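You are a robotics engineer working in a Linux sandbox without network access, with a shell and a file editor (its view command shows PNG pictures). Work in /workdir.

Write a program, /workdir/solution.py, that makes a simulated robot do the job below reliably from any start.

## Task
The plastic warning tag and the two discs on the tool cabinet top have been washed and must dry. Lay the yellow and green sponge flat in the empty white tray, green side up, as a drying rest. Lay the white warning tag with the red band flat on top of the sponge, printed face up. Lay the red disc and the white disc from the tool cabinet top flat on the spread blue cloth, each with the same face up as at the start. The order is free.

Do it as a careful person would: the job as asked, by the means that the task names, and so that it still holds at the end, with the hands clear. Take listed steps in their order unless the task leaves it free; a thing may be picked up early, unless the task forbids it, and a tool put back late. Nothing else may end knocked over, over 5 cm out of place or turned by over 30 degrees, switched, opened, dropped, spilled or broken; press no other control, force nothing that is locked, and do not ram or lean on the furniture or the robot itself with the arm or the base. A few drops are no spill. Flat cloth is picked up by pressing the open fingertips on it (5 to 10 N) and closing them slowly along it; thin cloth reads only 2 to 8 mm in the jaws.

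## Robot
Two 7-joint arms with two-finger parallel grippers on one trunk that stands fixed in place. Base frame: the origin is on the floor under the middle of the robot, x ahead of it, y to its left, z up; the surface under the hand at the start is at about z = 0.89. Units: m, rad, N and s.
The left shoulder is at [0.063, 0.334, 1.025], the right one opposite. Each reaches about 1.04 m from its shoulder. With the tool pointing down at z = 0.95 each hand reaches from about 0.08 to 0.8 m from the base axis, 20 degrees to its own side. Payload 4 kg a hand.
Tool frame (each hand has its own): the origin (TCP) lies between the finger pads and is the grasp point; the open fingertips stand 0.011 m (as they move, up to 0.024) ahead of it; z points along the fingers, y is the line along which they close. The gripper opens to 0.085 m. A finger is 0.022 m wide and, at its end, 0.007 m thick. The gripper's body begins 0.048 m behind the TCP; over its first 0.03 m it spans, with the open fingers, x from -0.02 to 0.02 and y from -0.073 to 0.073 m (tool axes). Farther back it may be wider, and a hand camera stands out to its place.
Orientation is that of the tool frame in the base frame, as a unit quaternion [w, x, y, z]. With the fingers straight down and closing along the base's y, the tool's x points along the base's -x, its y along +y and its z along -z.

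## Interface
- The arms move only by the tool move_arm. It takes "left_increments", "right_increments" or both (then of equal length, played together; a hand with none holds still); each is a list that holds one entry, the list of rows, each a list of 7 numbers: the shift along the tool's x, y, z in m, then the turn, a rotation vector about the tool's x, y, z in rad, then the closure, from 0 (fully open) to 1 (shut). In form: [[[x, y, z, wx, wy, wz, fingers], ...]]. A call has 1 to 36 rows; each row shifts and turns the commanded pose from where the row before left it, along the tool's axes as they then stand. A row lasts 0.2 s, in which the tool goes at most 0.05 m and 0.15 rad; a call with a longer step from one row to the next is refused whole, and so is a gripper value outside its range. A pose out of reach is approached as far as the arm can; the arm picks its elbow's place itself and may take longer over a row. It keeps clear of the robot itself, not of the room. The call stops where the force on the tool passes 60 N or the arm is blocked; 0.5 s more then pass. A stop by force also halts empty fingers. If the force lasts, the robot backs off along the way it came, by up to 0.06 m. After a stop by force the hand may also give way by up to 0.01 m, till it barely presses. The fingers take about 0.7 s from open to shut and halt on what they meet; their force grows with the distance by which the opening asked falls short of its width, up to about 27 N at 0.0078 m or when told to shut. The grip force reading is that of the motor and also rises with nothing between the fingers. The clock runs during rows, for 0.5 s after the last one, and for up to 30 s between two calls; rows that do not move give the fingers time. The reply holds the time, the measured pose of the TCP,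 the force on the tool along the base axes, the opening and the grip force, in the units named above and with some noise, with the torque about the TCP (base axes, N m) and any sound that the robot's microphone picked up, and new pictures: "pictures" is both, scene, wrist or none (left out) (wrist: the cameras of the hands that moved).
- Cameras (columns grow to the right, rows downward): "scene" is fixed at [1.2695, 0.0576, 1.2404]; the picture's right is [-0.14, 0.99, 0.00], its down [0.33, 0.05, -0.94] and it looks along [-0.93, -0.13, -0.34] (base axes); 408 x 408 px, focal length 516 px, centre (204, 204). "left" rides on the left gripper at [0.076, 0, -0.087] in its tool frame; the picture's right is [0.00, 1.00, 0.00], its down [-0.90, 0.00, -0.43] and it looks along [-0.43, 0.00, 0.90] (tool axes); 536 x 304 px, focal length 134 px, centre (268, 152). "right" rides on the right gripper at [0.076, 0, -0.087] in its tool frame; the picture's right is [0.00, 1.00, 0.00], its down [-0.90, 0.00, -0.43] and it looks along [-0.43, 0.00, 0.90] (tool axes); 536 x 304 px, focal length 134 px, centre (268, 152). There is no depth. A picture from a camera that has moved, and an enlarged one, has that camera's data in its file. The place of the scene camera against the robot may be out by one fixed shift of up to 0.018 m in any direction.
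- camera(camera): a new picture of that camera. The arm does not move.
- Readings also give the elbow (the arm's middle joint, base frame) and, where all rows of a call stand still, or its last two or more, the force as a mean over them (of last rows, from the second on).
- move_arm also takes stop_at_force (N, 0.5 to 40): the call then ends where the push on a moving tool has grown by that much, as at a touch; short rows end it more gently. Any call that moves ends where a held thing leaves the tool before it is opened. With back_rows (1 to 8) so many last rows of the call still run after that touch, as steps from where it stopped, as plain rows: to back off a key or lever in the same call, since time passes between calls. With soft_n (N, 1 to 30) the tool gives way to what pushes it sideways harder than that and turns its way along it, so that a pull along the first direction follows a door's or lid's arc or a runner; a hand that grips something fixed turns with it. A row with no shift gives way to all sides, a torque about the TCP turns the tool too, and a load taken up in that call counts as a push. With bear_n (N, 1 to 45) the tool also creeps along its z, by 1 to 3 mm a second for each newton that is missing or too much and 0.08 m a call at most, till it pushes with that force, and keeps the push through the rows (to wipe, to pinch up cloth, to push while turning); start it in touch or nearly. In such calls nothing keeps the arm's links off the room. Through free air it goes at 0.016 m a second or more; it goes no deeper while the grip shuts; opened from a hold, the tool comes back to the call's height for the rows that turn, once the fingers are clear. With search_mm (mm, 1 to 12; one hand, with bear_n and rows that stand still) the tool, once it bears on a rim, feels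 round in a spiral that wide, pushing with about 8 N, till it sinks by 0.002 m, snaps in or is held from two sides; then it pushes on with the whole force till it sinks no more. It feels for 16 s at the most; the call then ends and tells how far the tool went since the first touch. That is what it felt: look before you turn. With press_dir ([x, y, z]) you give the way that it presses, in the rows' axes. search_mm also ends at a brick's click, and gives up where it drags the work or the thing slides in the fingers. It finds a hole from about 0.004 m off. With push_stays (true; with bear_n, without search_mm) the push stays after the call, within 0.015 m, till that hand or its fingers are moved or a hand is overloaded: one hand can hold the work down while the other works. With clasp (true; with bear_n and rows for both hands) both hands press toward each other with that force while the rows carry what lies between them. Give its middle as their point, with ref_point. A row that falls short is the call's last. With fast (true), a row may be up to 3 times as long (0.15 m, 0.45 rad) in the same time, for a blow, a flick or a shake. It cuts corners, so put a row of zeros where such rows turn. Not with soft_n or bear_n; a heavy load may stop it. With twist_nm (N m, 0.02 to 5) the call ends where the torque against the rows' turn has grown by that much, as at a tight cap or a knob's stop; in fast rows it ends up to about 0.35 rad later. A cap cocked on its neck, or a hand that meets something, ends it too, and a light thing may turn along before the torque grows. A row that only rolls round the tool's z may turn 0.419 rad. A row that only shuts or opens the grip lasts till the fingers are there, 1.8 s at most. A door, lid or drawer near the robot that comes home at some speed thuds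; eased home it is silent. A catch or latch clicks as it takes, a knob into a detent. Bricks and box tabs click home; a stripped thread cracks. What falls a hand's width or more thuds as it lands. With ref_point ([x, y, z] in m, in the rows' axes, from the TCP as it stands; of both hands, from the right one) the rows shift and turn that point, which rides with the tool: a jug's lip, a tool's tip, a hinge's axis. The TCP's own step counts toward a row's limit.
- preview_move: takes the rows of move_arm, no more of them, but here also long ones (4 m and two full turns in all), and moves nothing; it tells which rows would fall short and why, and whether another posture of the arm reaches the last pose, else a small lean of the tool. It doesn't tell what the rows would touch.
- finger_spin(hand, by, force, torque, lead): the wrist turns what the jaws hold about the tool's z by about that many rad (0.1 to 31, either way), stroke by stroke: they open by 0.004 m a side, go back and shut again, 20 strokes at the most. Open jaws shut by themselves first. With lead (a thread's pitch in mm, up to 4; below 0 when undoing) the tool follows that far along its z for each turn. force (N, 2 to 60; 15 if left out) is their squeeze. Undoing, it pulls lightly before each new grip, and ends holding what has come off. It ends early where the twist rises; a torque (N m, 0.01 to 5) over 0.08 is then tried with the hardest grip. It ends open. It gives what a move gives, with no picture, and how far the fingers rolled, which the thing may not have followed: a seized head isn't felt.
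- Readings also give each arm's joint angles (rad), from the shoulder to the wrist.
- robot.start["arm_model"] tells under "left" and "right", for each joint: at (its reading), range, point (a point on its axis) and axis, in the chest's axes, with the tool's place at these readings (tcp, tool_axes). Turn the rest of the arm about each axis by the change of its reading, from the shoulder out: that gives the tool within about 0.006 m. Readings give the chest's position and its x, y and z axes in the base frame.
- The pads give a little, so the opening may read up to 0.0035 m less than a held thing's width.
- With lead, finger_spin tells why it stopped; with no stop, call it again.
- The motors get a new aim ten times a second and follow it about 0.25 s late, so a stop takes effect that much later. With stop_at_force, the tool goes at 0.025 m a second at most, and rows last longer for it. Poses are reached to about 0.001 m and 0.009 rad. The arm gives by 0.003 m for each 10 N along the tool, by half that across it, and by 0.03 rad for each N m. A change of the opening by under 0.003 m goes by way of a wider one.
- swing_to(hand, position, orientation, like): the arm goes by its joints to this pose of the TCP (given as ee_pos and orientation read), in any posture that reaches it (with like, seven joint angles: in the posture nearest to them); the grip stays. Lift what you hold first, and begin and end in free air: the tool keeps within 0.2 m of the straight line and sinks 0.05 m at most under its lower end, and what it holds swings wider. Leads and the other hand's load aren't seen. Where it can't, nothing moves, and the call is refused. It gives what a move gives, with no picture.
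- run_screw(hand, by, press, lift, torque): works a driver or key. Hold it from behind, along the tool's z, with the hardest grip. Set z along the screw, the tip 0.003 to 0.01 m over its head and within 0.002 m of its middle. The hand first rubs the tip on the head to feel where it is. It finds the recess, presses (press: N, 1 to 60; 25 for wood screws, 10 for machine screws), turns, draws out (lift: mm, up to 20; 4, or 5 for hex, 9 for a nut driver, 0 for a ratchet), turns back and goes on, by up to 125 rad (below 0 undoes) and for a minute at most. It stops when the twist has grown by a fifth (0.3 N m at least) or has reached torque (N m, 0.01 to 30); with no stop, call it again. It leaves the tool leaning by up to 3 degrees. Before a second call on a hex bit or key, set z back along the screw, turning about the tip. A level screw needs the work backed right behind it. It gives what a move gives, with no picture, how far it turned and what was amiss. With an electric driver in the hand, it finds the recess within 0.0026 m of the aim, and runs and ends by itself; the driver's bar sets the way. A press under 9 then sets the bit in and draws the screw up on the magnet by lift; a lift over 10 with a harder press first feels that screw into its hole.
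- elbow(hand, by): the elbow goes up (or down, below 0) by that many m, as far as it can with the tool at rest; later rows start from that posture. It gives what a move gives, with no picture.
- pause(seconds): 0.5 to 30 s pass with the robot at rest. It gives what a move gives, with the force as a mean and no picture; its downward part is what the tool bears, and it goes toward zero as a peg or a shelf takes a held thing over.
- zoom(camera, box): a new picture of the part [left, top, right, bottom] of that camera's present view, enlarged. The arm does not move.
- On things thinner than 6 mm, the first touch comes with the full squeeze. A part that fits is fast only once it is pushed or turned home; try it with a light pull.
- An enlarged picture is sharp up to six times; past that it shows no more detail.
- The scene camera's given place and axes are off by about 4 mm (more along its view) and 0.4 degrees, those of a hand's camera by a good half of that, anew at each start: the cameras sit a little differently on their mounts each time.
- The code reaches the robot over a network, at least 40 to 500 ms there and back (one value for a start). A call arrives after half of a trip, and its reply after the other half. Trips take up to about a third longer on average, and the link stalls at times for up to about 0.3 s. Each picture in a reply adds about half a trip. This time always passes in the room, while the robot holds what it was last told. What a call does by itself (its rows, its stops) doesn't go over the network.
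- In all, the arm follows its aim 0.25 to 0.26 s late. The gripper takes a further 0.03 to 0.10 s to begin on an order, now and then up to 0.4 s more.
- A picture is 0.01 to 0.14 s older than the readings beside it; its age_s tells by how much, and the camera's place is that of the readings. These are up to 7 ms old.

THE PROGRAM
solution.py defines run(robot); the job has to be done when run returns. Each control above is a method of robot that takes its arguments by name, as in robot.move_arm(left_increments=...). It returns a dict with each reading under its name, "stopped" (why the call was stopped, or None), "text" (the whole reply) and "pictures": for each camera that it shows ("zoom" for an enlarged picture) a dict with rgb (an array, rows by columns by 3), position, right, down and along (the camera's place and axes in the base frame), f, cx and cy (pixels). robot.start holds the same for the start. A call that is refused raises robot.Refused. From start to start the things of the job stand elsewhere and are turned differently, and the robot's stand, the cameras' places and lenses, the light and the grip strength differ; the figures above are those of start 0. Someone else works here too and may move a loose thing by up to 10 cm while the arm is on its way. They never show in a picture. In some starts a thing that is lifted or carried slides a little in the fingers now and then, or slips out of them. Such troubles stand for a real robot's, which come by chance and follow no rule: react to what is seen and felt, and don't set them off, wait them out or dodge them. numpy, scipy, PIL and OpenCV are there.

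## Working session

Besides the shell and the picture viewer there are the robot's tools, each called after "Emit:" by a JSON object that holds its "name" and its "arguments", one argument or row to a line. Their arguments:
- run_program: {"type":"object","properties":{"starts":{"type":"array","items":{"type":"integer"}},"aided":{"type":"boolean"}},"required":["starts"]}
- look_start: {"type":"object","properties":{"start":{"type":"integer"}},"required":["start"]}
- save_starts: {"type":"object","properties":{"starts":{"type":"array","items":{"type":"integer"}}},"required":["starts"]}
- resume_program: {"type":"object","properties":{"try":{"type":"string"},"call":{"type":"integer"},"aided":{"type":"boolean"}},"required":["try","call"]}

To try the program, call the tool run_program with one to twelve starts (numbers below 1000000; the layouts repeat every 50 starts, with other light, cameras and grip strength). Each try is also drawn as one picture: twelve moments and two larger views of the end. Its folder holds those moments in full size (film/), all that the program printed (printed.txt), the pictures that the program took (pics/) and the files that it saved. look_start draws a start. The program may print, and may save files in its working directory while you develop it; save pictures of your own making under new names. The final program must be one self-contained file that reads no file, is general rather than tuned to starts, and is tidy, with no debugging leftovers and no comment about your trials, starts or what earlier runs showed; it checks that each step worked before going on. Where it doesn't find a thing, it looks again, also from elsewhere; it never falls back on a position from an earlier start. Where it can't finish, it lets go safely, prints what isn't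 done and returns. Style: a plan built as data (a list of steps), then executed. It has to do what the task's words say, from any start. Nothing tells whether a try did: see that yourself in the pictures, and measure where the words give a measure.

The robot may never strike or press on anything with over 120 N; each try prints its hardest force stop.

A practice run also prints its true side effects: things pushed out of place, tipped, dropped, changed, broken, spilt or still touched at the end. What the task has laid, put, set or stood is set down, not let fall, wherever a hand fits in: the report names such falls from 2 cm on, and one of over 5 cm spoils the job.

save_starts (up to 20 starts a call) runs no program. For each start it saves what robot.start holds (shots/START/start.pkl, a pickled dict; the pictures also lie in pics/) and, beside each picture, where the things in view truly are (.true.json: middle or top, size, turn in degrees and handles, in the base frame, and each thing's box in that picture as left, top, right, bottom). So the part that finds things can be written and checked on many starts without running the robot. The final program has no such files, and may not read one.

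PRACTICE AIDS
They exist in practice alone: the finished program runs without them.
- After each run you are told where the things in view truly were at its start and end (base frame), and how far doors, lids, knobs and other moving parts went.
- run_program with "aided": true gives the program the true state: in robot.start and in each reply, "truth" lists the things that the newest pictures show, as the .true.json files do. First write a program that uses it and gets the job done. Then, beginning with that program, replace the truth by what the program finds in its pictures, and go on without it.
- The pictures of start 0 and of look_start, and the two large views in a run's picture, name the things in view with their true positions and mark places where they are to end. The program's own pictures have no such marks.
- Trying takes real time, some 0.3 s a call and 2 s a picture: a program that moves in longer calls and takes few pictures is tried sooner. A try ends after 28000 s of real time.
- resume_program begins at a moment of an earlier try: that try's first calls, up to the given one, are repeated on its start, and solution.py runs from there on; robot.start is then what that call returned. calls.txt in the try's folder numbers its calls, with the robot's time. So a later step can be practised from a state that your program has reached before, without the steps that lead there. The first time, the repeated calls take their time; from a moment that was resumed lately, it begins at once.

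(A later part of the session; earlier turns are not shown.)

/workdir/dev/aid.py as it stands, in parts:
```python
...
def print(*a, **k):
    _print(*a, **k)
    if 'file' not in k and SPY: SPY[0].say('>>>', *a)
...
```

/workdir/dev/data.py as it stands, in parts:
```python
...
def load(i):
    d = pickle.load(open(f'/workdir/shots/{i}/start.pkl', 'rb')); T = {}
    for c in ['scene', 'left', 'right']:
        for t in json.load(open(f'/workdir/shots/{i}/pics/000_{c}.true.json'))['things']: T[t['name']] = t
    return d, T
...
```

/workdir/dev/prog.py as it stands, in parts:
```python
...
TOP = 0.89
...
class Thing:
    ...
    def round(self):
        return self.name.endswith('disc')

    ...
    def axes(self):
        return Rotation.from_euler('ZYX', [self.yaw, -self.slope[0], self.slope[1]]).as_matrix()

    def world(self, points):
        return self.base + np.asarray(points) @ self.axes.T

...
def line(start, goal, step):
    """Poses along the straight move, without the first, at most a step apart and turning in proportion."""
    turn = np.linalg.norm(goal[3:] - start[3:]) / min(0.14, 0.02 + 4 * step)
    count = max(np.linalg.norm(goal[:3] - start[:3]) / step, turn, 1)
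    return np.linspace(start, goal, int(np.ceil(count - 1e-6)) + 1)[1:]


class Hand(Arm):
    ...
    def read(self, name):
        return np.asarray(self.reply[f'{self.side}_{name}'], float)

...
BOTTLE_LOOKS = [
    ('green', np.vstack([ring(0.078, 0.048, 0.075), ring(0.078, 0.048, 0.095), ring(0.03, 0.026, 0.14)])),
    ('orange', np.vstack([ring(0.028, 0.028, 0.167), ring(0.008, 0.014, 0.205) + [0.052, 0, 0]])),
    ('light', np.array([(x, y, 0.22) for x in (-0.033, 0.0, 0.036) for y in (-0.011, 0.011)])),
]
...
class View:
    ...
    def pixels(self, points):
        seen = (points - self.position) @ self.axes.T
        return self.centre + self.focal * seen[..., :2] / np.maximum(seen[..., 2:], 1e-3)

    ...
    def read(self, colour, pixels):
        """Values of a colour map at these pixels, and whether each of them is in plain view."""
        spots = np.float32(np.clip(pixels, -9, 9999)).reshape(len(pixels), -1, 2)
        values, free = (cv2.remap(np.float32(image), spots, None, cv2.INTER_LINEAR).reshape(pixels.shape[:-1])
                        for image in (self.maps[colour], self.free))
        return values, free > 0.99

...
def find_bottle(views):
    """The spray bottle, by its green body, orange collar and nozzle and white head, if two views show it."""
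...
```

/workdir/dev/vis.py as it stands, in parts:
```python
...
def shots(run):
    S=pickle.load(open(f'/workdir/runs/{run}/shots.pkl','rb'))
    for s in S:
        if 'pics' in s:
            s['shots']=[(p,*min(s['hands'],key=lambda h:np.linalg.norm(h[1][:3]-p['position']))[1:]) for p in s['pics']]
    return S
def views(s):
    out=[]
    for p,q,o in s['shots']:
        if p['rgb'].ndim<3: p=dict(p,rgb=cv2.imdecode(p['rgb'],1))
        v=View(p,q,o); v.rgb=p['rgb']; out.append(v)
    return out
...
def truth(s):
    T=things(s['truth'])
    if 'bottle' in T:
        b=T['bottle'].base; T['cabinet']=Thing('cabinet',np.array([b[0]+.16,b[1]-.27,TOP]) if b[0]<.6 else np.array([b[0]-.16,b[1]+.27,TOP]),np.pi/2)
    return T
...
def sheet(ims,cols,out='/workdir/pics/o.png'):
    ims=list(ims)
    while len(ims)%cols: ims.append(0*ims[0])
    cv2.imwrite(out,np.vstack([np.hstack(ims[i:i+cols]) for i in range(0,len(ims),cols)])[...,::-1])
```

```bash
cd /workdir && cat src/d_job.py
```

```text
# ---------------------------------------------------------------- doing the steps

# Poses of the left hand from which the top is surveyed; the right hand takes their mirror images.
OUTLOOKS = [(0.50, 0.15, np.pi / 2), (0.54, 0.22, -np.pi / 2), (0.53, 0.20, 0.7), (0.42, 0.26, 2.3)]
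ATTEMPTS = 6
GATE = 0.14         # from this far off, a thing is brought lengthwise over the tray's wall
SLIDE_COST = 3.0


@dataclass(frozen=True)
class Grasp:
    hand: Hand
    turn: float     # the hand's yaw, counted from the thing's
    lean: float
    shift: float

    def pose(self, thing, grip, closed=False):
        """Where the hand is before or after closing: a thin thing needs the fingertips down all the while."""
        opening = grip.held if closed or grip.lift else grip.wide
        point = thing.world([self.shift, 0, 0]) + grip.lift * UP
        return self.hand.unwound(fingertip_pose(point, thing.yaw + self.turn, self.lean, opening))


class Job:
    def __init__(self, robot):
        self.robot = robot
        self.hands = [Hand(robot, side) for side in ('left', 'right')]
        self.things = {}
        self.missing = set()
        self.misses = []
        self.attempts = Counter()

    def other(self, hand):
        return self.hands[hand is self.hands[0]]

    # -- looking

    def shot(self, hand):
        picture = self.robot.camera(camera=hand.side)['pictures'][hand.side]
        return picture, hand.measured(), float(hand.read('opening'))

    def study(self, shots):
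        """Updates the things from these pictures; returns the names of those seen."""
        held = next((hand.load.at(hand.measured()) for hand in self.hands if hand.load), None)
        seen = find_things([View(*shot) for shot in shots], self.things, held)
        self.things.update(seen)
        return set(seen)

    def look(self, hand):
        return self.study([self.shot(hand)])

    def survey(self):
        """Looks over the cabinet top from above, from one place after another until all is found."""
        shots = []
        for x, y, yaw in OUTLOOKS:
            for hand in self.hands:
                self.travel(hand, hand.unwound([x, hand.sign * y, HIGH, hand.sign * yaw, 0]), FULL_OPENING)
            shots += [self.shot(hand) for hand in self.hands]
            self.missing = set(LOOKS) - self.study(shots)
            if not self.missing and 'bottle' in self.things:
                return

    def stays(self, hand, thing, tolerance):
        """Looks at the thing again and tells whether it still lies where it did."""
        if thing.name not in self.look(hand):
            raise Setback(f'the {thing.name} is not where it was')
        return self.things[thing.name].moved_from(thing) < tolerance

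    def done(self, step):
        if not {step.thing, step.onto} <= set(self.things) - self.missing:
            return False
        thing, target = self.things[step.thing], self.things[step.onto]
        if thing.tilt > 0.1 or abs(thing.base[2] - target.surface) > 0.008:
            return False
        if step.onto == 'sponge':
            return target.margin(thing.base) > 0.016
        if step.onto == 'tray':
            return target.margin(thing.world(thing.footprint())).min() > 0.004
        others = [other for other in self.things.values() if other.round and other is not thing]
        return target.margin(thing.base) > 0.035 and all(np.linalg.norm(other.base - thing.base) > 0.038 for other in others)

    # -- choosing

    def boxes(self, *ignored):
        return [box for name, thing in self.things.items() if name not in ignored for box in thing.boxes()]

    def tall_boxes(self, ignored):
        """The boxes drawn upward, so that a carried thing goes round the others and cannot fall on them."""
        boxes = np.array(self.boxes(ignored, *['cloth'] * ignored.endswith('disc')))
        boxes[:, 6] += 0.03
        return boxes.tolist()

    def spots(self, step):
        """Where the thing may be laid: places, yaws and a cost for each."""
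        target = self.things[step.onto]
        offsets = {'cloth': [(x, y) for x in np.linspace(-0.07, 0.07, 5) for y in np.linspace(-0.07, 0.07, 5)],
                   'tray': [(x, y) for x in np.linspace(-0.05, 0.05, 5) for y in (-0.007, 0, 0.007)],
                   'sponge': [(0, 0)]}[step.onto]
        spots = np.array([(x, y, turn) for x, y in offsets for turn in np.arange(0, 2 * np.pi, np.pi / 6)])
        bases = target.base + turned(spots * [1, 1, 0], target.yaw)
        bases[:, 2] = target.surface
        costs = 4 * np.hypot(spots[:, 0], spots[:, 1] * (target.size[0] / target.size[1]) ** 2)
        if step.onto == 'cloth':
            for name, other in self.things.items():
                if name not in (step.thing, 'cloth', 'cabinet'):
                    costs[other.margin(bases) > -0.04] = np.inf
                if name == 'tray':
                    costs += 10 * np.maximum(other.margin(bases) + GATE + 0.04, 0)
        else:
            # The sponge goes crosswise into the tray, which leaves room for the fingers at its sides.
            costs += 4 * np.abs(np.cos(spots[:, 2]) if step.onto == 'tray' else np.sin(spots[:, 2]))
        free = np.isfinite(costs)
        return bases[free], target.yaw + spots[free, 2], costs[free]

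    def best_spot(self, step, hand, load, start):
        """The best way to set the load down, coming from the start pose: its cost, the pose before it and the last one."""
        bases, yaws, costs = self.spots(step)
        if not len(costs):
            return np.inf, None, None
        goals = hand.unwound(load.poses(bases, yaws))
        target, thing = self.things[step.onto], load.at(start)
        stops = hand.above(goals, target.top - target.surface + 0.010)
        boxes = self.boxes(step.thing, 'sponge' if step.onto == 'sponge' else None)
        least = -0.25 if hand.load else 0.0
        costs = (costs + 0.5 * distance(goals, start) + hand.strain(goals, step.grip.wide, boxes, load, least)
                 + 0.5 * hand.strain(hand.above(goals), step.grip.wide, boxes, None, least))
        if step.onto != 'cloth' and self.things['tray'].margin(thing.base) < -0.03:
            ahead = heading(yaws)[0]
            gates = bases + GATE * ahead * np.sign(np.sum((thing.base - bases) * ahead, axis=1, keepdims=True))
            gates[:, 2] = TOP + CARRYING
            gates = hand.unwound(load.poses(gates, yaws))
            crowding = np.minimum(hand.strain(gates, step.grip.held, self.tall_boxes(step.thing), load), 0.5)
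            usable = np.isfinite(hand.strain(gates, step.grip.held, self.boxes(step.thing), load))
            costs += np.where(usable, crowding, 1.0)
            stops = np.where((usable & (distance(gates, start) > 0.03))[:, None], gates, stops)
        best = costs.argmin()
        return costs[best], stops[best], goals[best]

    def best_grasp(self, step, thing):
        """The grasp with most room to spare at both ends of the move, after its cost."""
        grip, boxes = step.grip, self.boxes(step.thing)
        turns = np.arange(0, 2 * np.pi, np.pi / 12 if thing.round else np.pi)
        best, least = None, np.inf
        for hand in self.hands:
            for lean in sorted({sign * lean for lean in grip.leans for sign in (-1, 1)}, key=abs):
                grasps = [Grasp(hand, turn, np.radians(lean), shift) for turn in turns for shift in grip.shifts]
                poses = np.array([grasp.pose(thing, grip) for grasp in grasps])
                closed = np.array([grasp.pose(thing, grip, closed=True) for grasp in grasps])
                costs = (hand.strain(poses, grip.wide, boxes) + 0.5 * hand.strain(hand.above(poses), grip.wide, boxes)
                         + 0.2 * hand.strain(closed, grip.held, boxes) + 0.3 * distance(poses, hand.pose)
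                         + 25 * np.abs([grasp.shift for grasp in grasps]) + 0.25 * grip.leans.index(abs(lean)))
                for missed_by, pose, missed in self.misses:
                    if missed.name == thing.name and np.linalg.norm(missed.base - thing.base) < 0.02:
                        costs += SLIDE_COST / 2 + (missed_by is hand) * (0.5 + (distance(poses, pose) < 0.04))
                for index in np.argsort(costs)[:2]:
                    if costs[index] < least:
                        cost, _, goal = self.best_spot(step, hand, Load.between(thing, closed[index]), closed[index])
                        if cost < np.inf and (cost := cost + costs[index] + 4 * max(abs(goal[4]) - 0.44, 0)) < least:
                            best, least = grasps[index], cost
        return least, best

    def best_slide(self, step, thing):
        """The free shift of the thing that leads to the best grasp, after that grasp's cost."""
        others = [other for other in self.things.values() if other.name != thing.name]
        needs = [min(0.006, thing.gap(other)) - 0.001 for other in others]
        best, least = None, np.inf
        for length in (0.03, 0.06, 0.10):
            for way in heading(np.arange(0, 2 * np.pi, np.pi / 6))[0]:
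                track = [replace(thing, base=thing.base + gone * way) for gone in np.linspace(0, length + 0.01, 9)]
                if all(moved.gap(other) > need for moved in track for other, need in zip(others, needs)):
                    cost = self.best_grasp(step, lying(replace(thing, base=thing.base + length * way), self.things))[0]
                    if cost < least:
                        best, least = (length + 0.01) * way, cost
            if least < SLIDE_COST:
                break
        return least, best

    # -- moving

    def travel(self, hand, goal, opening=None):
        """Goes to the pose by a free way; with a load, by a low one that passes over nothing if there is one."""
        if distance(hand.pose, goal) < 0.004:
            return
        load, width = hand.load, max(hand.opening, opening or 0)
        boxes = self.boxes(load and load.name) + [self.other(hand).box()]
        choices = [(boxes, TOP + 0.075 if load else HIGH)]
        if load:
            tall = [box for box in self.tall_boxes(load.name)
                    if hand.ease(np.array([hand.pose, goal]), width, [box], load)[:, -1].min() > 0]
            choices.insert(0, (boxes + tall * int(load.at(goal).base[2] < TOP + 2 * CARRYING), TOP))
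        for boxes, highest in choices:
            chain = hand.route(hand.pose, goal, width, boxes, load, highest)
            if chain is not None:
                return hand.follow(chain, SLOW if load else FAST, opening)
        raise Setback(f'no free way for the {hand.side} hand')

    def park(self, hand, watched):
        """Takes the hand out of the other one's way, with the watched thing in its camera's view."""
        place = np.array([0.33, hand.sign * 0.38, HIGH])
        yaw = np.arctan2(*(watched.base - place)[1::-1]) - hand.sign * 1.4
        self.travel(hand, hand.unwound([*place, yaw, 0]))

    def feel_down(self, hand, expected, force):
        """Goes down till the hand is borne; returns how far above the expected pose, or None if it never is."""
        for _ in range(3):
            if not hand.move(np.r_[hand.pose[:2], expected[2] - 0.007, hand.pose[3:]], FEELING, stop_at_force=force):
                return None
            early = hand.measured()[2] - expected[2]
            if early < 0.004:
                break
        return early

    def approach(self, step):
        """Brings the open fingers just over the thing, following it if it has been moved; returns the grasp."""
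        grip = step.grip
        for _ in range(6):
            thing = self.things[step.thing]
            cost, grasp = self.best_grasp(step, thing)
            if cost > SLIDE_COST + 1:
                cost_after, shift = self.best_slide(step, thing)
                if cost_after + SLIDE_COST < cost and self.slide(step, shift):
                    continue
            if grasp is None:
                break
            hand = grasp.hand
            self.park(self.other(hand), self.things[step.onto])
            self.travel(hand, hand.above(grasp.pose(thing, grip)), grip.wide)
            if not self.stays(hand, thing, 0.015):
                continue
            thing = self.things[step.thing]
            low = hand.above(grasp.pose(thing, grip), thing.size[2] - grip.lift + 0.010)
            if hand.move(low, GUARDED, stop_at_force=5):
                self.misses.append((hand, low, thing))
            elif self.stays(hand, thing, 0.008):
                return grasp
            hand.move(hand.above(hand.pose, 0.04), SLOW)
        raise Setback(f'no good grasp on the {step.thing}')

    def slide(self, step, shift):
        """Presses two fingertips on the thing's top and drags it along; tells whether a hand could try that."""
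        thing = self.things[step.thing]
        opening = 0.008 if thing.round else 0.026
        yaws, leans = (grid.ravel() for grid in np.meshgrid(np.arange(0, 2 * np.pi, np.pi / 12),
                                                            np.radians([0, 12, -12, 20, -20, 28, -28])))
        point = thing.world([0, 0, thing.size[2]]) + 0.1 * thing.size[1] * shift / np.linalg.norm(shift)
        shift, boxes, options = np.r_[shift, 0, 0], self.boxes(thing.name), []
        for hand in self.hands:
            poses = hand.unwound(fingertip_pose(point, yaws, leans, opening))
            costs = np.abs(leans) + 0.3 * distance(poses, hand.pose) + sum(
                hand.strain(stage, opening, boxes) for stage in (poses, poses + shift, hand.above(poses)))
            options.append((costs.min(), hand, poses[costs.argmin()]))
        cost, hand, pose = min(options, key=lambda option: option[0])
        if np.isinf(cost):
            return False
        self.park(self.other(hand), self.things[step.onto])
        self.travel(hand, hand.above(pose), opening)
        if self.stays(hand, thing, 0.008):
            hand.move(raised(pose, 0.008), GUARDED, stop_at_force=4)
            if self.feel_down(hand, pose, 2) is not None:
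                hand.move(raised(hand.pose, -0.002), FEELING)
                hand.move(hand.pose + shift, GUARDED, stop_at_force=12)
            hand.move(hand.above(hand.pose), SLOW)
            self.stays(hand, thing, np.inf)
        return True

    def pick(self, step, grasp):
        hand, grip, thing = grasp.hand, step.grip, self.things[step.thing]
        goal, closed = grasp.pose(thing, grip), grasp.pose(thing, grip, closed=True)
        self.misses.append((hand, goal, thing))
        hand.settle()
        hand.move(np.r_[goal[:2], hand.pose[2], goal[3:]], GUARDED)
        if grip.lift:
            hand.move(goal, GUARDED, stop_at_force=3)
        elif self.feel_down(hand, goal, 2) is not None:
            hand.move(raised(hand.pose, -0.0015), FEELING)
        if hand.measured()[2] > goal[2] + 0.007:
            raise Setback(f'the fingers met something beside the {thing.name}')
        # The fingertips swing forward as they close, so the hand draws back by as much.
        hand.play(np.linspace(hand.pose, hand.pose + closed - goal, 4)[1:], grip.tight)
        hand.rest()
        if not hand.holds(grip):
            raise Setback(f'the fingers closed without the {thing.name}')
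        hand.load = Load.between(thing, hand.measured())
        hand.move(hand.above(hand.pose, CARRYING), GUARDED)
        if not hand.holds(grip):
            raise Setback(f'the {thing.name} was not lifted')
        self.misses.pop()

    def carry(self, step, hand):
        """Brings the load over its place, following that if it has been moved; returns the pose to set it down."""
        for turn in range(7):
            cost, stop, goal = self.best_spot(step, hand, hand.load, hand.pose)
            if np.isinf(cost):
                raise Setback(f'no place within reach on the {step.onto}')
            if turn and distance(stop, hand.pose) < 0.008 and distance(stop, goal) < 0.06:
                return goal
            self.travel(hand, stop)
            if turn == 0 and step.onto == 'sponge':
                self.look(self.other(hand))
            if step.thing in self.look(hand):
                hand.load = Load.between(self.things[step.thing], hand.measured())
            hand.rest()
            if not hand.holds(step.grip):
                raise Setback(f'the {step.thing} slipped out')
        raise Setback(f'the {step.onto} did not stay in place')

    def put(self, step, hand, goal):
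        hand.move(np.r_[goal[:2], hand.pose[2], goal[3:]], GUARDED)
        hand.move(raised(goal, 0.008), GUARDED, stop_at_force=4)
        early = self.feel_down(hand, goal, 1.5)
        if early is None or early > 0.012:
            raise Setback(f'the {step.onto} was not felt where it should be')
        self.things[step.thing] = lying(hand.load.at(hand.measured()), self.things)
        self.let_go(hand, hand.pose[2] + HOVER)
        if step.thing not in self.look(hand) or not self.done(step):
            raise Setback(f'the {step.thing} does not lie as it should')

    def let_go(self, hand, height):
        hand.load = None
        hand.rest(min(hand.opening + 0.024, FULL_OPENING))
        hand.move(hand.above(hand.pose, height - hand.pose[2]), SLOW)

    def recover(self):
        """Sets down whatever is still held and lifts the hands off."""
        height = TOP + 0.10 if self.things else HIGH
        for hand in self.hands:
            hand.settle()
            if hand.load and hand.read('gripper_force') > 1.5:
                hand.move(raised(hand.pose, -0.08), FEELING, stop_at_force=2)
            if hand.load or hand.pose[2] < height - 0.01:
                self.let_go(hand, max(height, hand.pose[2]))

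    # -- the plan

    def next_step(self, plan):
        """The first open step whose target is ready; one that keeps failing lets the others go first."""
        unfinished = [step for step in plan if not self.done(step)]
        ready = [step for step in unfinished
                 if self.attempts[step] < ATTEMPTS and all(step.onto != other.thing for other in unfinished)]
        return min(ready, key=lambda step: self.attempts[step] // 3, default=None)

    def do(self, step):
        self.attempts[step] += 1
        if lost := self.missing & {step.thing, step.onto}:
            self.attempts[step] += 1
            raise Setback('not found: ' + ', '.join(sorted(lost)))
        grasp = self.approach(step)
        self.pick(step, grasp)
        self.put(step, grasp.hand, self.carry(step, grasp.hand))

    def execute(self, plan):
        """Works through the plan, again after each setback, until a survey shows nothing left to do."""
        for _ in range(ATTEMPTS * len(plan) + 3):
            try:
                self.recover()
                self.survey()
                if not self.next_step(plan):
                    break
                while step := self.next_step(plan):
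                    self.do(step)
            except (Setback, self.robot.Refused) as setback:
                print('setback:', setback)
        for step in plan:
            print('done:' if self.done(step) else 'NOT done:', step.words)


def run(robot):
    Job(robot).execute(PLAN)
```

```bash
cd /workdir && cat dev/aid.py dev/vis.py dev/build.sh dev/see.py dev/moves.py dev/hist.py dev/heldstat.py dev/t2.py dev/t4.py dev/offplan.py dev/lg.sh; ls runs
```

```text
# ======== development appendix (never part of the final file) ========
import pickle, time
np.set_printoptions(precision=3, suppress=True, linewidth=200)
NAMES = {'stock tray': 'tray', 'microfibre cloth': 'cloth', 'sponge': 'sponge', 'warning tag': 'tag', 'red disc': 'red disc', 'white disc': 'white disc', 'spray bottle': 'bottle'}
def true_things(truth):
    out = {}
    for t in truth or []:
        n = NAMES.get(t['name'])
        if not n: continue
        c = np.array(t['centre'], float); slope = (0., 0.)
        if 'corners' in t:
            k = np.array(t['corners'])[:, :2]; e = [k[1] - k[0] + k[2] - k[3], k[2] - k[1] + k[3] - k[0]]
            e = max(e, key=np.linalg.norm); yaw = np.arctan2(e[1], e[0])
            c[2] = c[2] - 0.016 if n == 'sponge' else TOP
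        else:
            yaw = np.radians(t['yaw']) + {'tag': np.pi / 2, 'bottle': np.pi}.get(n, 0); slope = (np.radians(t.get('tilt', 0)), 0.)
            c[2] = np.mean(t['foot_top_z']) - SIZES[n][2] / 2
            if n.endswith('disc'): yaw = 0.
        out[n] = Thing(n, c, yaw, slope)
    return out
class Spy:
    def __init__(s, robot):
        s.r = robot; s.start = robot.start; s.Refused = robot.Refused; s.truth = {}; s.n = 0; s.log = open('log.txt', 'w'); s.shots = []; s.job = None
    def say(s, *a): print(*a, file=s.log); s.log.flush()
    def __getattr__(s, name):
        def call(**kw):
            rep = getattr(s.r, name)(**kw); s.n += 1
            if rep.get('pictures'): s.truth.update(true_things(rep.get('truth')))
            if name == 'move_arm':
                import inspect
                who = [f.function for f in inspect.stack()[1:7] if f.function not in ('play', 'move', 'follow', 'rest', 'do', 'execute', 'run')][:2]
                for h in s.job.hands:
                    if h.side + '_increments' in kw:
                        old = h.reply; h.reply = rep; m = h.measured(); roll = h.measured_axes()[2, 1]
                        el = h.read('elbow') - h.joints(m)[0]
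                        s.say(f"{s.n:3d} t={rep['t']:5.1f} {'<'.join(who):18s} {h.side[0]} n={len(kw[h.side + '_increments'][0]):2d}", m, 'e', ((m - h.pose) * 1e3).round(0).astype(int), f'roll {roll*1e3:.0f} F', np.array(rep.get(h.side + '_mean force', rep[h.side + '_force'])).round(1), 'w', rep[h.side + '_opening'], 'g', rep[h.side + '_gripper_force'], 'el', (el * 1e3).round(0).astype(int), 'q7 %.2f' % h.read('joint angles')[6], (rep['stopped'] or '')[:60], 'SHORT' if 'out of reach' in rep['text'] else '')
                        h.reply = old
            return rep
        return call
_study = Job.study
def study(self, shots):
    spy = self.robot
    held = [h.load.at(h.measured()) for h in self.hands if h.load]
    spy.shots.append(dict(n=spy.n, shots=[({k: (cv2.imencode('.png', v)[1] if k == 'rgb' else v) for k, v in p.items()}, q, o) for p, q, o in shots], hands=[(h.side, h.measured(), float(h.read('opening'))) for h in self.hands], truth={k: (v.base, v.yaw, v.slope) for k, v in spy.truth.items()}, known={k: (v.base, v.yaw, v.slope) for k, v in self.things.items()}, held=[(v.name, v.base, v.yaw, v.slope) for v in held]))
    t0 = time.process_time(); seen = _study(self, shots); s = ''
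    for n in sorted(seen):
        a = self.things[n]
        if n in spy.truth:
            b = spy.truth[n]; e = np.degrees(wrap(a.yaw - b.yaw, {'cloth': np.pi / 2, 'tag': 2 * np.pi, 'bottle': 2 * np.pi}.get(n, np.pi))) * (not a.round)
            s += f" {n[:3]}{((a.base - b.base) * 1e3).round(0).astype(int)}{e:.0f}" + (f"/{np.degrees(a.slope).round()}t{np.degrees(b.tilt):.0f}" if max(a.tilt, b.tilt) > .02 else '')
        else: s += f" {n[:3]}{a.base}{np.degrees(a.yaw):.0f}" + (f"/{np.degrees(a.slope).round()}" if a.tilt > .02 else '')
    spy.say(f'{spy.n:3d} look#{len(spy.shots) - 1} x{len(shots)} {time.process_time() - t0:.1f}s', s)
    return seen
Job.study = study
_print = print
def print(*a, **k):
    _print(*a, **k)
    if 'file' not in k and SPY: SPY[0].say('>>>', *a)
SPY = []
def run(robot):
    spy = Spy(robot); SPY.append(spy); job = spy.job = Job(spy)
    try:
        job.execute(globals().get('DEV_PLAN', PLAN))
    finally:
        pickle.dump(spy.shots, open('shots.pkl', 'wb'))
import sys,pickle,glob,time
exec(open('/workdir/src/a_model.py').read()+open('/workdir/src/b_arm.py').read()+open('/workdir/src/c_vision.py').read())
np.set_printoptions(precision=3,suppress=True,linewidth=200)
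def shots(run):
    S=pickle.load(open(f'/workdir/runs/{run}/shots.pkl','rb'))
    for s in S:
        if 'pics' in s:
            s['shots']=[(p,*min(s['hands'],key=lambda h:np.linalg.norm(h[1][:3]-p['position']))[1:]) for p in s['pics']]
    return S
def views(s):
    out=[]
    for p,q,o in s['shots']:
        if p['rgb'].ndim<3: p=dict(p,rgb=cv2.imdecode(p['rgb'],1))
        v=View(p,q,o); v.rgb=p['rgb']; out.append(v)
    return out
def things(d): return {n:Thing(n,np.array(b),y,tuple(sl)) for n,(b,y,sl) in d.items()}
def held(s): return Thing(*s['held'][0]) if s['held'] else None
def truth(s):
    T=things(s['truth'])
    if 'bottle' in T:
        b=T['bottle'].base; T['cabinet']=Thing('cabinet',np.array([b[0]+.16,b[1]-.27,TOP]) if b[0]<.6 else np.array([b[0]-.16,b[1]+.27,TOP]),np.pi/2)
    return T
def draw(v,things,sc=1,col=(255,255,0)):
    im=cv2.resize(v.rgb,None,fx=sc,fy=sc,interpolation=cv2.INTER_CUBIC)
    for c in cv2.findContours(np.uint8(v.free<.5),cv2.RETR_LIST,cv2.CHAIN_APPROX_NONE)[0]: cv2.polylines(im,[np.int32((c+.5)*sc)],True,(255,0,255))
    for t in things:
        for p in LOOKS.get(t.name,[]):
            pts,n,o,c,sl=edges(v,t,p,.003)
            for q,oo,cc,ss in zip(v.pixels(t.world(pts)),o,c,sl): cv2.circle(im,tuple(np.int32((q+.5)*sc)),1,(0,255,0) if abs(oo)<ss and cc>EDGE_CONTRAST else (255,128,0),-1)
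    return im
def sheet(ims,cols,out='/workdir/pics/o.png'):
    ims=list(ims)
    while len(ims)%cols: ims.append(0*ims[0])
    cv2.imwrite(out,np.vstack([np.hstack(ims[i:i+cols]) for i in range(0,len(ims),cols)])[...,::-1])
#!/bin/bash
# usage: build.sh final | stub | spy [extra file]
cd /workdir
cat src/a_model.py src/b_arm.py src/c_vision.py src/d_job.py > dev/prog.py
cp dev/prog.py solution.py
if [ "$1" != final ]; then
  cat dev/aid.py >> solution.py
  [ "$1" = stub ] && echo "STUB = True" >> solution.py || echo "STUB = False" >> solution.py
  [ -n "$2" ] && cat "$2" >> solution.py
fi
python3 -c "import ast;ast.parse(open('solution.py').read())"
exec(open('/workdir/dev/vis.py').read())
# usage: see.py cols scale run:idx,idx ...   (draws what was known after each look)
cols,sc=int(sys.argv[1]),float(sys.argv[2]); ims=[]
for a in sys.argv[3:]:
    r,ks=a.split(':'); S=shots(r)
    for k in map(int,ks.split(',')):
        for v in views(S[k])[-2:]:
            im=draw(v,things(S[min(k+1,len(S)-1)]['known']).values(),sc); cv2.putText(im,f'{r[4:]} #{k}',(4,14),0,.5,(255,255,0)); ims.append(im)
sheet(ims,cols)
import sys
exec(open('/workdir/dev/vis.py').read())
for r in sorted(glob.glob('/workdir/runs/'+sys.argv[1]+'_*')):
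    try: S=shots(r.split('/')[-1])
    except Exception: continue
    out=[]; touched=set()
    for k in range(1,len(S)):
        a,b=S[k-1]['truth'],S[k]['truth']
        for n in a:
            d=np.linalg.norm(np.array(a[n][0])-b[n][0])
            held=any(h[0]==n for s in S[k-1:k+1] for h in s['held'])
            near=min(np.linalg.norm(h[1][:3]-a[n][0]) for h in S[k-1]['hands'])
            if d>.012 and not held and near>.06: out.append(f"#{k}(call {S[k-1]['n']}-{S[k]['n']}) {n} {np.array(a[n][0])[:2]}->{np.array(b[n][0])[:2]} {d*100:.1f}cm {np.degrees(wrap(b[n][1]-a[n][1],np.pi)):.0f}deg")
    print(r.split('/')[-1],'; '.join(out))
exec(open('/workdir/dev/vis.py').read())
for r in sorted(glob.glob('/workdir/runs/'+sys.argv[1]+'_*')):
    S=shots(r.split('/')[-1]); out=[]
    for k in range(1,len(S)):
        for n in sys.argv[2:]:
            a,b=S[k-1]['truth'].get(n),S[k]['truth'].get(n)
            if a and b and np.linalg.norm(np.array(a[0])-b[0])>.0012: out.append(f"{n}#{k}({S[k-1]['n']}-{S[k]['n']}){((np.array(b[0])-a[0])*1e3).round()[:2]}")
    print(r[-11:],*out)
exec(open('/workdir/dev/vis.py').read())
for r in sorted(glob.glob('/workdir/runs/'+sys.argv[1]+'_*')):
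    S=shots(r.split('/')[-1]); out=[]; last=None
    for k,s in enumerate(S):
        if not s['held']: last=None; continue
        n=s['held'][0][0]; h=min(s['hands'],key=lambda h:h[1][2]); t=things(s['truth'])[n]
        if np.linalg.norm(s['shots'][0][1]-h[1])>1e-6: continue
        tip=h[1][:3]+tip_ahead(h[2])*tool_axes(h[1])[:,2]; low=tip[2]-.011*abs(np.sin(h[1][4]))
        d=turned(t.base-tip,-h[1][3])*1e3
        out.append(f"{n[:3] if n!=last else ''}({d[0]:.0f},{d[1]:.0f},{(t.base[2]-low)*1e3:.0f}"+(f" t{np.degrees(t.tilt):.0f}" if t.tilt>.02 else '')+")"); last=n
    print(r[-11:],*out)
exec(open('/workdir/dev/vis.py').read())
from collections import defaultdict
D=defaultdict(list); E=defaultdict(list)
for r in sorted(glob.glob('/workdir/runs/01[01]_*')):
    for s in shots(r.split('/')[-1]):
        V=views(s); T=truth(s)
        for n,t in T.items():
            if n not in LOOKS or t.tilt>.03 or any(h[0]==n for h in s['held']): continue
            shown,sh=support(V,t)
            dist=min(np.linalg.norm(v.position-t.base) for v in V)
            if shown<(.8 if n not in('tray','cabinet') else .5): continue
            if n=='sponge' and 'tag' in T and T['tag'].base[2]>.91: continue
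            f=fit(V,t,[.05,.05,1e-5,.5,1e-5,1e-5]); near=dist<.25
            E[n,near].append([*(f.base-t.base)[:2]*1e3,np.degrees(f.yaw-t.yaw),support(V,f)[1]])
            for v in V:
                for k,p in enumerate(LOOKS[n]):
                    pts,nr,o,c,sl=edges(v,f,p,.005)
                    if not len(pts): continue
                    sc=(sl-1)/p.slack; low=pts[:,2]<p.high-1e-6
                    side=np.where(np.abs(pts[:,0]-p.shift)>p.size[0]/2-1e-4,'end','side') if not p.round else np.full(len(pts),'o')
                    for oo,cc,ss,l,sd in zip(o,c,sc,low,side): D[n,k,near,sd,bool(l)].append((oo/ss*1e3,cc))
for k in sorted(D):
    a=np.array(D[k]); g=a[a[:,1]>.2]
    if len(g)>100: print(k[0],k[1],'near' if k[2] else 'far ',k[3],'facing' if k[4] else '',len(a),'off mm',np.percentile(g[:,0],[20,50,80]).round(1),'contrast',np.percentile(a[:,1],[5,20,50]).round(2))
for k in sorted(E):
    a=np.array(E[k]); print(k,len(a),'rms',np.sqrt((a[:,:3]**2).mean(0)).round(1),'max',np.abs(a[:,:3]).max(0).round(1),'support',np.percentile(a[:,3],[0,5,50]).round(2))
exec(open('/workdir/dev/vis.py').read())
def err(a,b): return f"{((a.base-b.base)*1e3).round(0).astype(int)}{np.degrees(wrap(a.yaw-b.yaw,{'cloth':np.pi/2,'tag':2*np.pi,'bottle':2*np.pi}.get(a.name,np.pi))):.0f}".replace('[ ','[').replace('  ',' ')
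for r in sorted(glob.glob('/workdir/runs/01[01]_*')):
    s=shots(r.split('/')[-1])[0]; V=views(s); T=truth(s); t0=time.time()
    seen=find_things(V,{})
    print(r[-8:],f'{time.time()-t0:.1f}s',' '.join(f"{n[:3]}{err(seen[n],T[n]) if n in seen and n in T else '--' if n not in seen else seen[n].base}" for n in SIZES))
import sys,time; sys.path.insert(0,'/workdir/dev')
from data import load
exec(open('/workdir/dev/prog.py').read()); exec(open('/workdir/dev/aid.py').read())
class R: pass
LOG=[]
def follow(self,chain,step,opening=None,**o):
    LOG.append((self,self.pose,chain)); self.pose=chain[-1]
    if opening: self.opening=opening
Hand.follow=follow
for i in map(int,sys.argv[1:]) if len(sys.argv)>1 else range(40):
    d,T=load(i); r=R(); r.start=d; job=Job(r); job.things=true_things(T.values())
    if i==32: job.things['tray']=Thing('tray',np.array([.79,.03,TOP]),np.pi/2); job.things['bottle']=Thing('bottle',np.array([.82,-.24,TOP]),np.radians(-70)); 
    b=job.things['bottle'].base; job.things['cabinet']=Thing('cabinet',b+([.16,-.27,0] if b[0]<.6 else [-.16,.27,0]),np.pi/2)
    for h in job.hands: h.pose[2]=HIGH
    s=f'{i:2d}'; t0=time.time()
    for x,y,yaw in OUTLOOKS[:2 if i%5 else 4]:
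        for h in job.hands: job.travel(h,h.unwound([x,h.sign*y,HIGH,h.sign*yaw,0]))
    for st in PLAN:
        th=job.things[st.thing]; c0,g=job.best_grasp(st,th); s+=f' | {st.thing[:3]}'
        if c0>SLIDE_COST+1:
            c1,sh=job.best_slide(st,th); s+=f' ({c0:.1f}>{c1:.1f})'
            if c1+SLIDE_COST<c0: th=job.things[st.thing]=replace(th,base=th.base+sh); c0,g=job.best_grasp(st,th); s+='SLIDE'
        if g is None: s+=' NONE'; continue
        h=g.hand; job.park(job.other(h),job.things[st.onto])
        try:
            job.travel(h,h.above(g.pose(th,st.grip)),st.grip.wide)
            p=g.pose(th,st.grip,True); h.load=Load.between(th,p); h.pose=h.above(p,CARRYING); h.opening=st.grip.tight; LOG.clear()
            for turn in range(5):
                c,stop,goal=job.best_spot(st,h,h.load,h.pose)
                if turn and distance(stop,h.pose)<.008 and distance(stop,goal)<.06: break
                job.travel(h,stop)
            s+=f" {h.side[0]} {np.degrees(g.lean):3.0f} {g.shift*1e3:3.0f} c{c0:.1f} r{''.join(str(len(l[2])) for l in LOG)} z{(max(h.load.at(x).base[2] for x in LOG[0][2])-TOP)*1e3:2.0f} L{sum(np.linalg.norm(np.diff(np.vstack([l[1],l[2]])[:,:3],axis=0),axis=1).sum() for l in LOG)*100:2.0f}"
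            job.things[st.thing]=h.load.at(goal); h.load=None; h.pose=h.above(goal)
            if st.onto=='tray': s+=f" a{np.degrees(wrap(job.things['sponge'].yaw-job.things['tray'].yaw,np.pi)):.0f}"
            if not job.done(st): s+=' NOTDONE'
        except Setback as e: s+=' '+str(e); h.load=None
    print(s,f'{time.time()-t0:.1f}s',flush=True)
#!/bin/bash
# lg.sh run pattern before after
grep -E "$2" -B${3:-2} -A${4:-1} /workdir/runs/$1/log.txt | sed -E 's/ +/ /g; s/el \[[^]]*\] q7 [-0-9.]+//; s/\(left hand\): |\(right hand\): //; s/stopped in //; s/the force on the t.*/FORCE/; s/the held thing.*/LEFT/; s/\[ /[/g; s/ t= ?[0-9.]+//; s/roll -?[0-9]+ //'
003_start0
004_start1
005_start1
006_start1
007_start1
008_start1
008_start12
008_start17
009_start0
010_start1
010_start32
010_start38
011_start0
011_start10
011_start14
011_start16
011_start29
011_start32
011_start39
011_start8
012_start0
012_start14
012_start28
012_start32
012_start6
012_start8
```

View /workdir/start0/pics/000_scene.png

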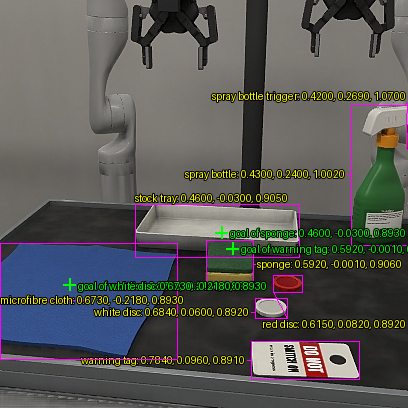

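```bash
cd /workdir && cat > dev/t6.py <<'EOF'
exec(open('/workdir/dev/vis.py').read())
ims=[]
for r,k in [('012_start32',0),('012_start32',1),('012_start14',0),('012_start0',0)]:
    s=shots(r)[k]; V=views(s); T=truth(s); b=find_bottle(V)
    print(r,k,len(V),b and (b.base,np.degrees(b.yaw)),T.get('bottle') and (T['bottle'].base,np.degrees(T['bottle'].yaw)))
    if 'bottle' not in T: continue
    for v in V[-2:]:
        sc=4
        im=cv2.resize(v.rgb,None,fx=sc,fy=sc,interpolation=cv2.INTER_CUBIC)
        for c,pts in BOTTLE_LOOKS:
            for q in v.pixels(T['bottle'].world(pts)): cv2.circle(im,tuple(np.int32((q+.5)*sc)),2,{'green':(0,255,0),'orange':(255,0,255),'light':(0,255,255)}[c],-1)
        c=np.int32(v.pixels(T['bottle'].world([0,0,.14]))*sc)
        im=np.pad(im,((300,300),(300,300),(0,0)))
        c=np.clip(c,0,[536*sc,304*sc])
        ims.append(im[c[1]+100:c[1]+500,c[0]+100:c[0]+500].copy())
sheet(ims,4)
EOF
python3 dev/t6.py
```

```text
012_start32 0 2 None (array([ 0.82, -0.24,  0.89]), np.float64(290.0))
012_start32 1 4 (array([ 0.822, -0.232,  0.89 ]), np.float64(187.5)) (array([ 0.82, -0.24,  0.89]), np.float64(290.0))
012_start14 0 2 None (array([0.43, 0.24, 0.89]), np.float64(110.0))
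012_start0 0 2 None (array([0.43, 0.24, 0.89]), np.float64(110.0))
```

View /workdir/pics/o.png

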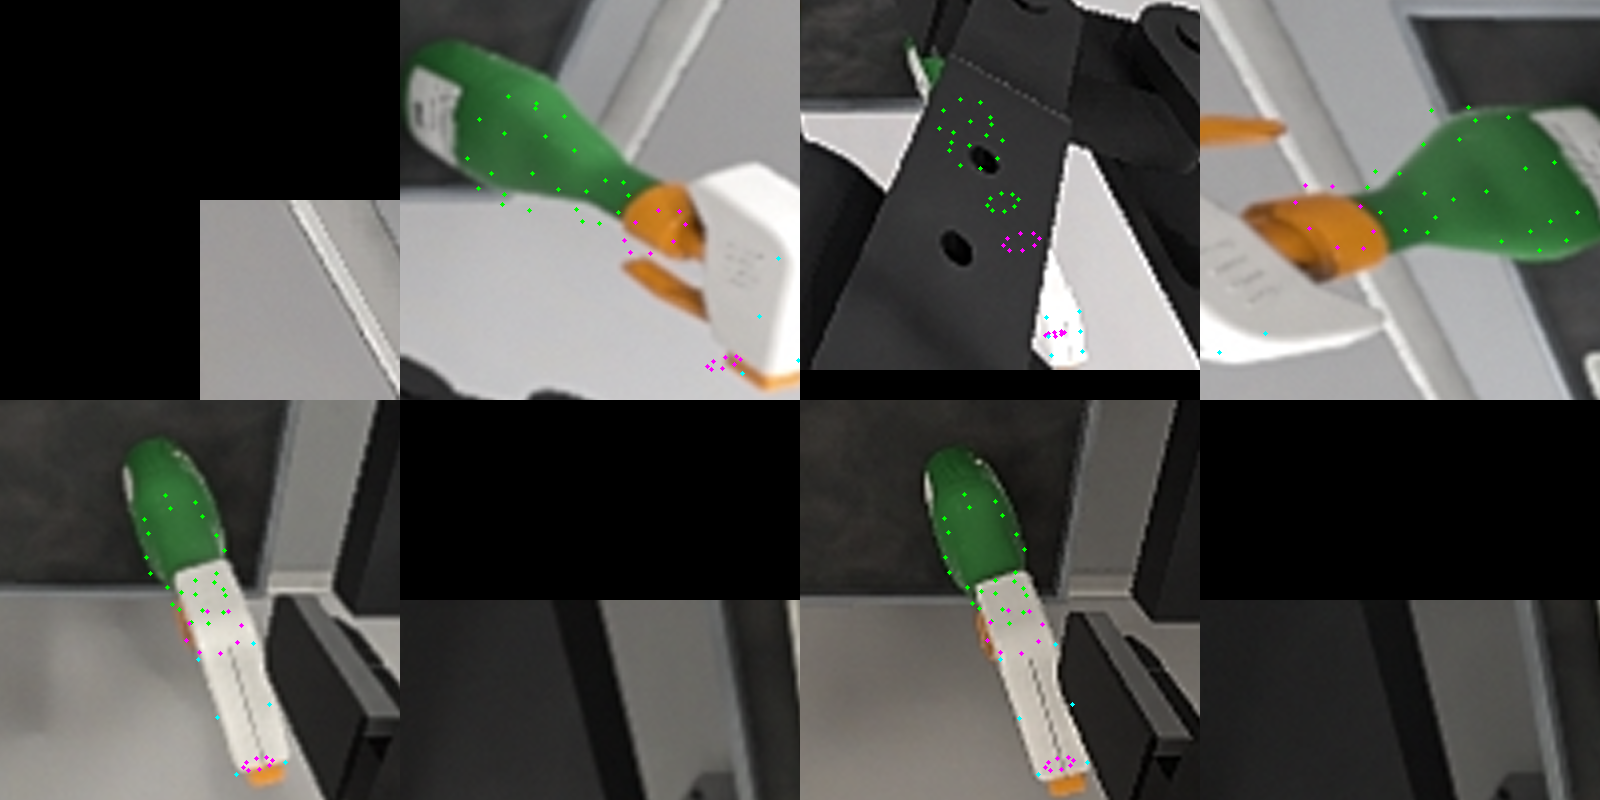

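```bash
cd /workdir && cat > dev/t7.py <<'EOF'
exec(open('/workdir/dev/vis.py').read())
xs=np.arange(-.08,.09,.002); ys=np.arange(-.04,.041,.002); zs=np.arange(0,.25,.002)
G=np.stack(np.meshgrid(xs,ys,zs,indexing='ij'),-1)
acc={c:0 for c in('orange','green')}; W=0; n=0
for r in sorted(glob.glob('/workdir/runs/01[012]_*')):
    for s in shots(r.split('/')[-1]):
        T=truth(s)
        if 'bottle' not in T: continue
        for v in views(s)[-2:]:
            b=T['bottle']; c=v.pixels(b.world([[0,0,.2],[0,0,.1]]))
            if np.linalg.norm(v.position-b.world([0,0,.18]))>.3 or not v.read('green',c[None])[1].all() or (b.world([0,0,.2])-v.position)@v.axes[2]<.05: continue
            P=v.pixels(b.world(G.reshape(len(xs),-1,3)))
            for col in acc:
                val,free=v.read(col,P); acc[col]=acc[col]+np.clip(val,0,1)*free
            W=W+free; n+=1
print(n)
ims=[]
for col in acc:
    A=(acc[col]/(W+1)).reshape(G.shape[:3]); np.save(f'/tmp/{col}.npy',A)
    im=A[:,np.abs(ys)<.005].max(1).T[::-1]; im=cv2.resize(np.uint8(255*im),None,fx=5,fy=5,interpolation=cv2.INTER_NEAREST); im=np.dstack([im]*3)
    for x in np.arange(-.08,.09,.02): cv2.line(im,(int((x+.081)/.002*5),0),(int((x+.081)/.002*5),999),(255,0,0) if abs(x)>1e-6 else (0,255,0))
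    for z in np.arange(0,.25,.02): y=int((.249-z)/.002*5); cv2.line(im,(0,y),(999,y),(255,0,0)); cv2.putText(im,f'{z:.2f}',(0,y),0,.4,(255,255,0))
    ims.append(im)
sheet(ims,2)
EOF
python3 dev/t7.py
```

```text
51
```

View /workdir/pics/o.png

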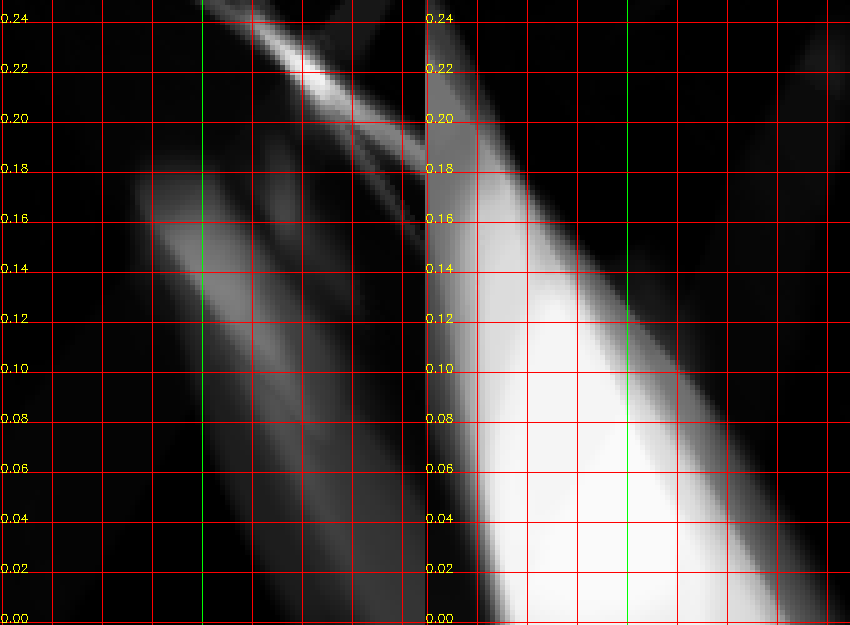

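```bash
cd /workdir && cat dev/data.py; cat > dev/t8.py <<'EOF'
import sys; sys.path.insert(0,'/workdir/dev')
exec(open('/workdir/dev/vis.py').read())
from data import load
ims=[]
for i in range(40):
    d,T=load(i); p=d['pictures']['scene']
    t=[t for t in T.values() if t['name']=='spray bottle']
    if not t: continue
    t=t[0]; b=Thing('bottle',np.array([*t['centre'][:2],TOP]),np.radians(t['yaw'])+np.pi)
    ax=np.array([p['right'],p['down'],p['along']]); 
    def px(P): s=(P-p['position'])@ax.T; return np.array([p['cx'],p['cy']])-.5+p['f']*s[...,:2]/s[...,2:]
    c=px(b.world([0,0,.12])); print(i,b.base,round(np.degrees(b.yaw)),c.round(),end=' | ')
    if c[0]<360 and len(ims)<3:
        sc=5; im=cv2.resize(p['rgb'],None,fx=sc,fy=sc,interpolation=cv2.INTER_CUBIC)
        for x in np.arange(-.06,.061,.02):
            for z in np.arange(0,.25,.02): cv2.circle(im,tuple(np.int32((px(b.world([x,0,z]))+.5)*sc)),2,(255,0,0) if abs(x)>1e-6 and round(z*100)%10 else (0,0,255),-1)
        c=np.int32(c*sc); im=np.pad(im,((500,500),(500,500),(0,0))); ims.append(im[c[1]+100:c[1]+900,c[0]+260:c[0]+740])
sheet(ims,3)
EOF
python3 dev/t8.py
```

```text
import pickle, json, numpy as np, cv2
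def load(i):
    d = pickle.load(open(f'/workdir/shots/{i}/start.pkl', 'rb')); T = {}
    for c in ['scene', 'left', 'right']:
        for t in json.load(open(f'/workdir/shots/{i}/pics/000_{c}.true.json'))['things']: T[t['name']] = t
    return d, T
def proj(c, P):
    d = np.asarray(P) - c['position']; z = d @ c['along']
    return np.stack([c['cx'] + c['f'] * (d @ c['right']) / z, c['cy'] + c['f'] * (d @ c['down']) / z], -1)
def pic(path):
    c = {k: np.array(v) if isinstance(v, list) else v for k, v in json.load(open(path[:-4] + '.json')).items()}
    c['rgb'] = cv2.imread(path)[:, :, ::-1].copy(); return c
0 [0.43 0.24 0.89] 110 [385. 170.] | 1 [0.38 0.19 0.89] 110 [242. 138.] | 2 [0.38 0.29 0.89] 110 [367. 214.] | 3 [0.38 0.24 0.89] 110 [235. 158.] | 4 [0.38 0.24 0.89] 110 [252. 158.] | 5 [0.38 0.29 0.89] 110 [374. 187.] | 6 [0.38 0.24 0.89] 110 [338. 204.] | 7 [0.38 0.19 0.89] 110 [317. 191.] | 8 [0.38 0.24 0.89] 110 [305. 224.] | 9 [0.38 0.24 0.89] 110 [254. 165.] | 10 [0.43 0.19 0.89] 110 [260. 179.] | 11 [0.38 0.19 0.89] 110 [381. 190.] | 12 [0.38 0.19 0.89] 110 [320. 163.] | 13 [0.38 0.24 0.89] 110 [371. 231.] | 14 [0.43 0.24 0.89] 110 [303. 178.] | 15 [0.38 0.24 0.89] 110 [242. 183.] | 16 [0.38 0.19 0.89] 110 [342. 175.] | 17 [0.38 0.19 0.89] 110 [286. 177.] | 18 [0.38 0.24 0.89] 110 [199. 136.] | 19 [0.38 0.19 0.89] 110 [199. 178.] | 20 [0.38 0.24 0.89] 110 [225. 161.] | 21 [0.38 0.29 0.89] 110 [292. 177.] | 22 [0.38 0.29 0.89] 110 [230. 199.] | 23 [0.43 0.19 0.89] 110 [228. 151.] | 24 [0.43 0.24 0.89] 110 [232. 145.] | 25 [0.38 0.29 0.89] 110 [351. 211.] | 26 [0.38 0.19 0.89] 110 [359. 206.] | 27 [0.38 0.24 0.89] 110 [304. 163.] | 28 [0.38 0.19 0.89] 110 [360. 188.] | 29 [0.43 0.19 0.89] 110 [211. 147.] | 30 [0.38 0.24 0.89] 110 [200. 147.] | 31 [0.38 0.19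 0.89] 110 [330. 173.] | 33 [0.38 0.19 0.89] 110 [226. 170.] | 34 [0.38 0.24 0.89] 110 [276. 165.] | 35 [0.38 0.24 0.89] 110 [337. 194.] | 36 [0.38 0.19 0.89] 110 [236. 165.] | 37 [0.43 0.19 0.89] 110 [241. 134.] | 38 [0.38 0.24 0.89] 110 [344. 193.] | 39 [0.38 0.29 0.89] 110 [277. 172.] | 
```

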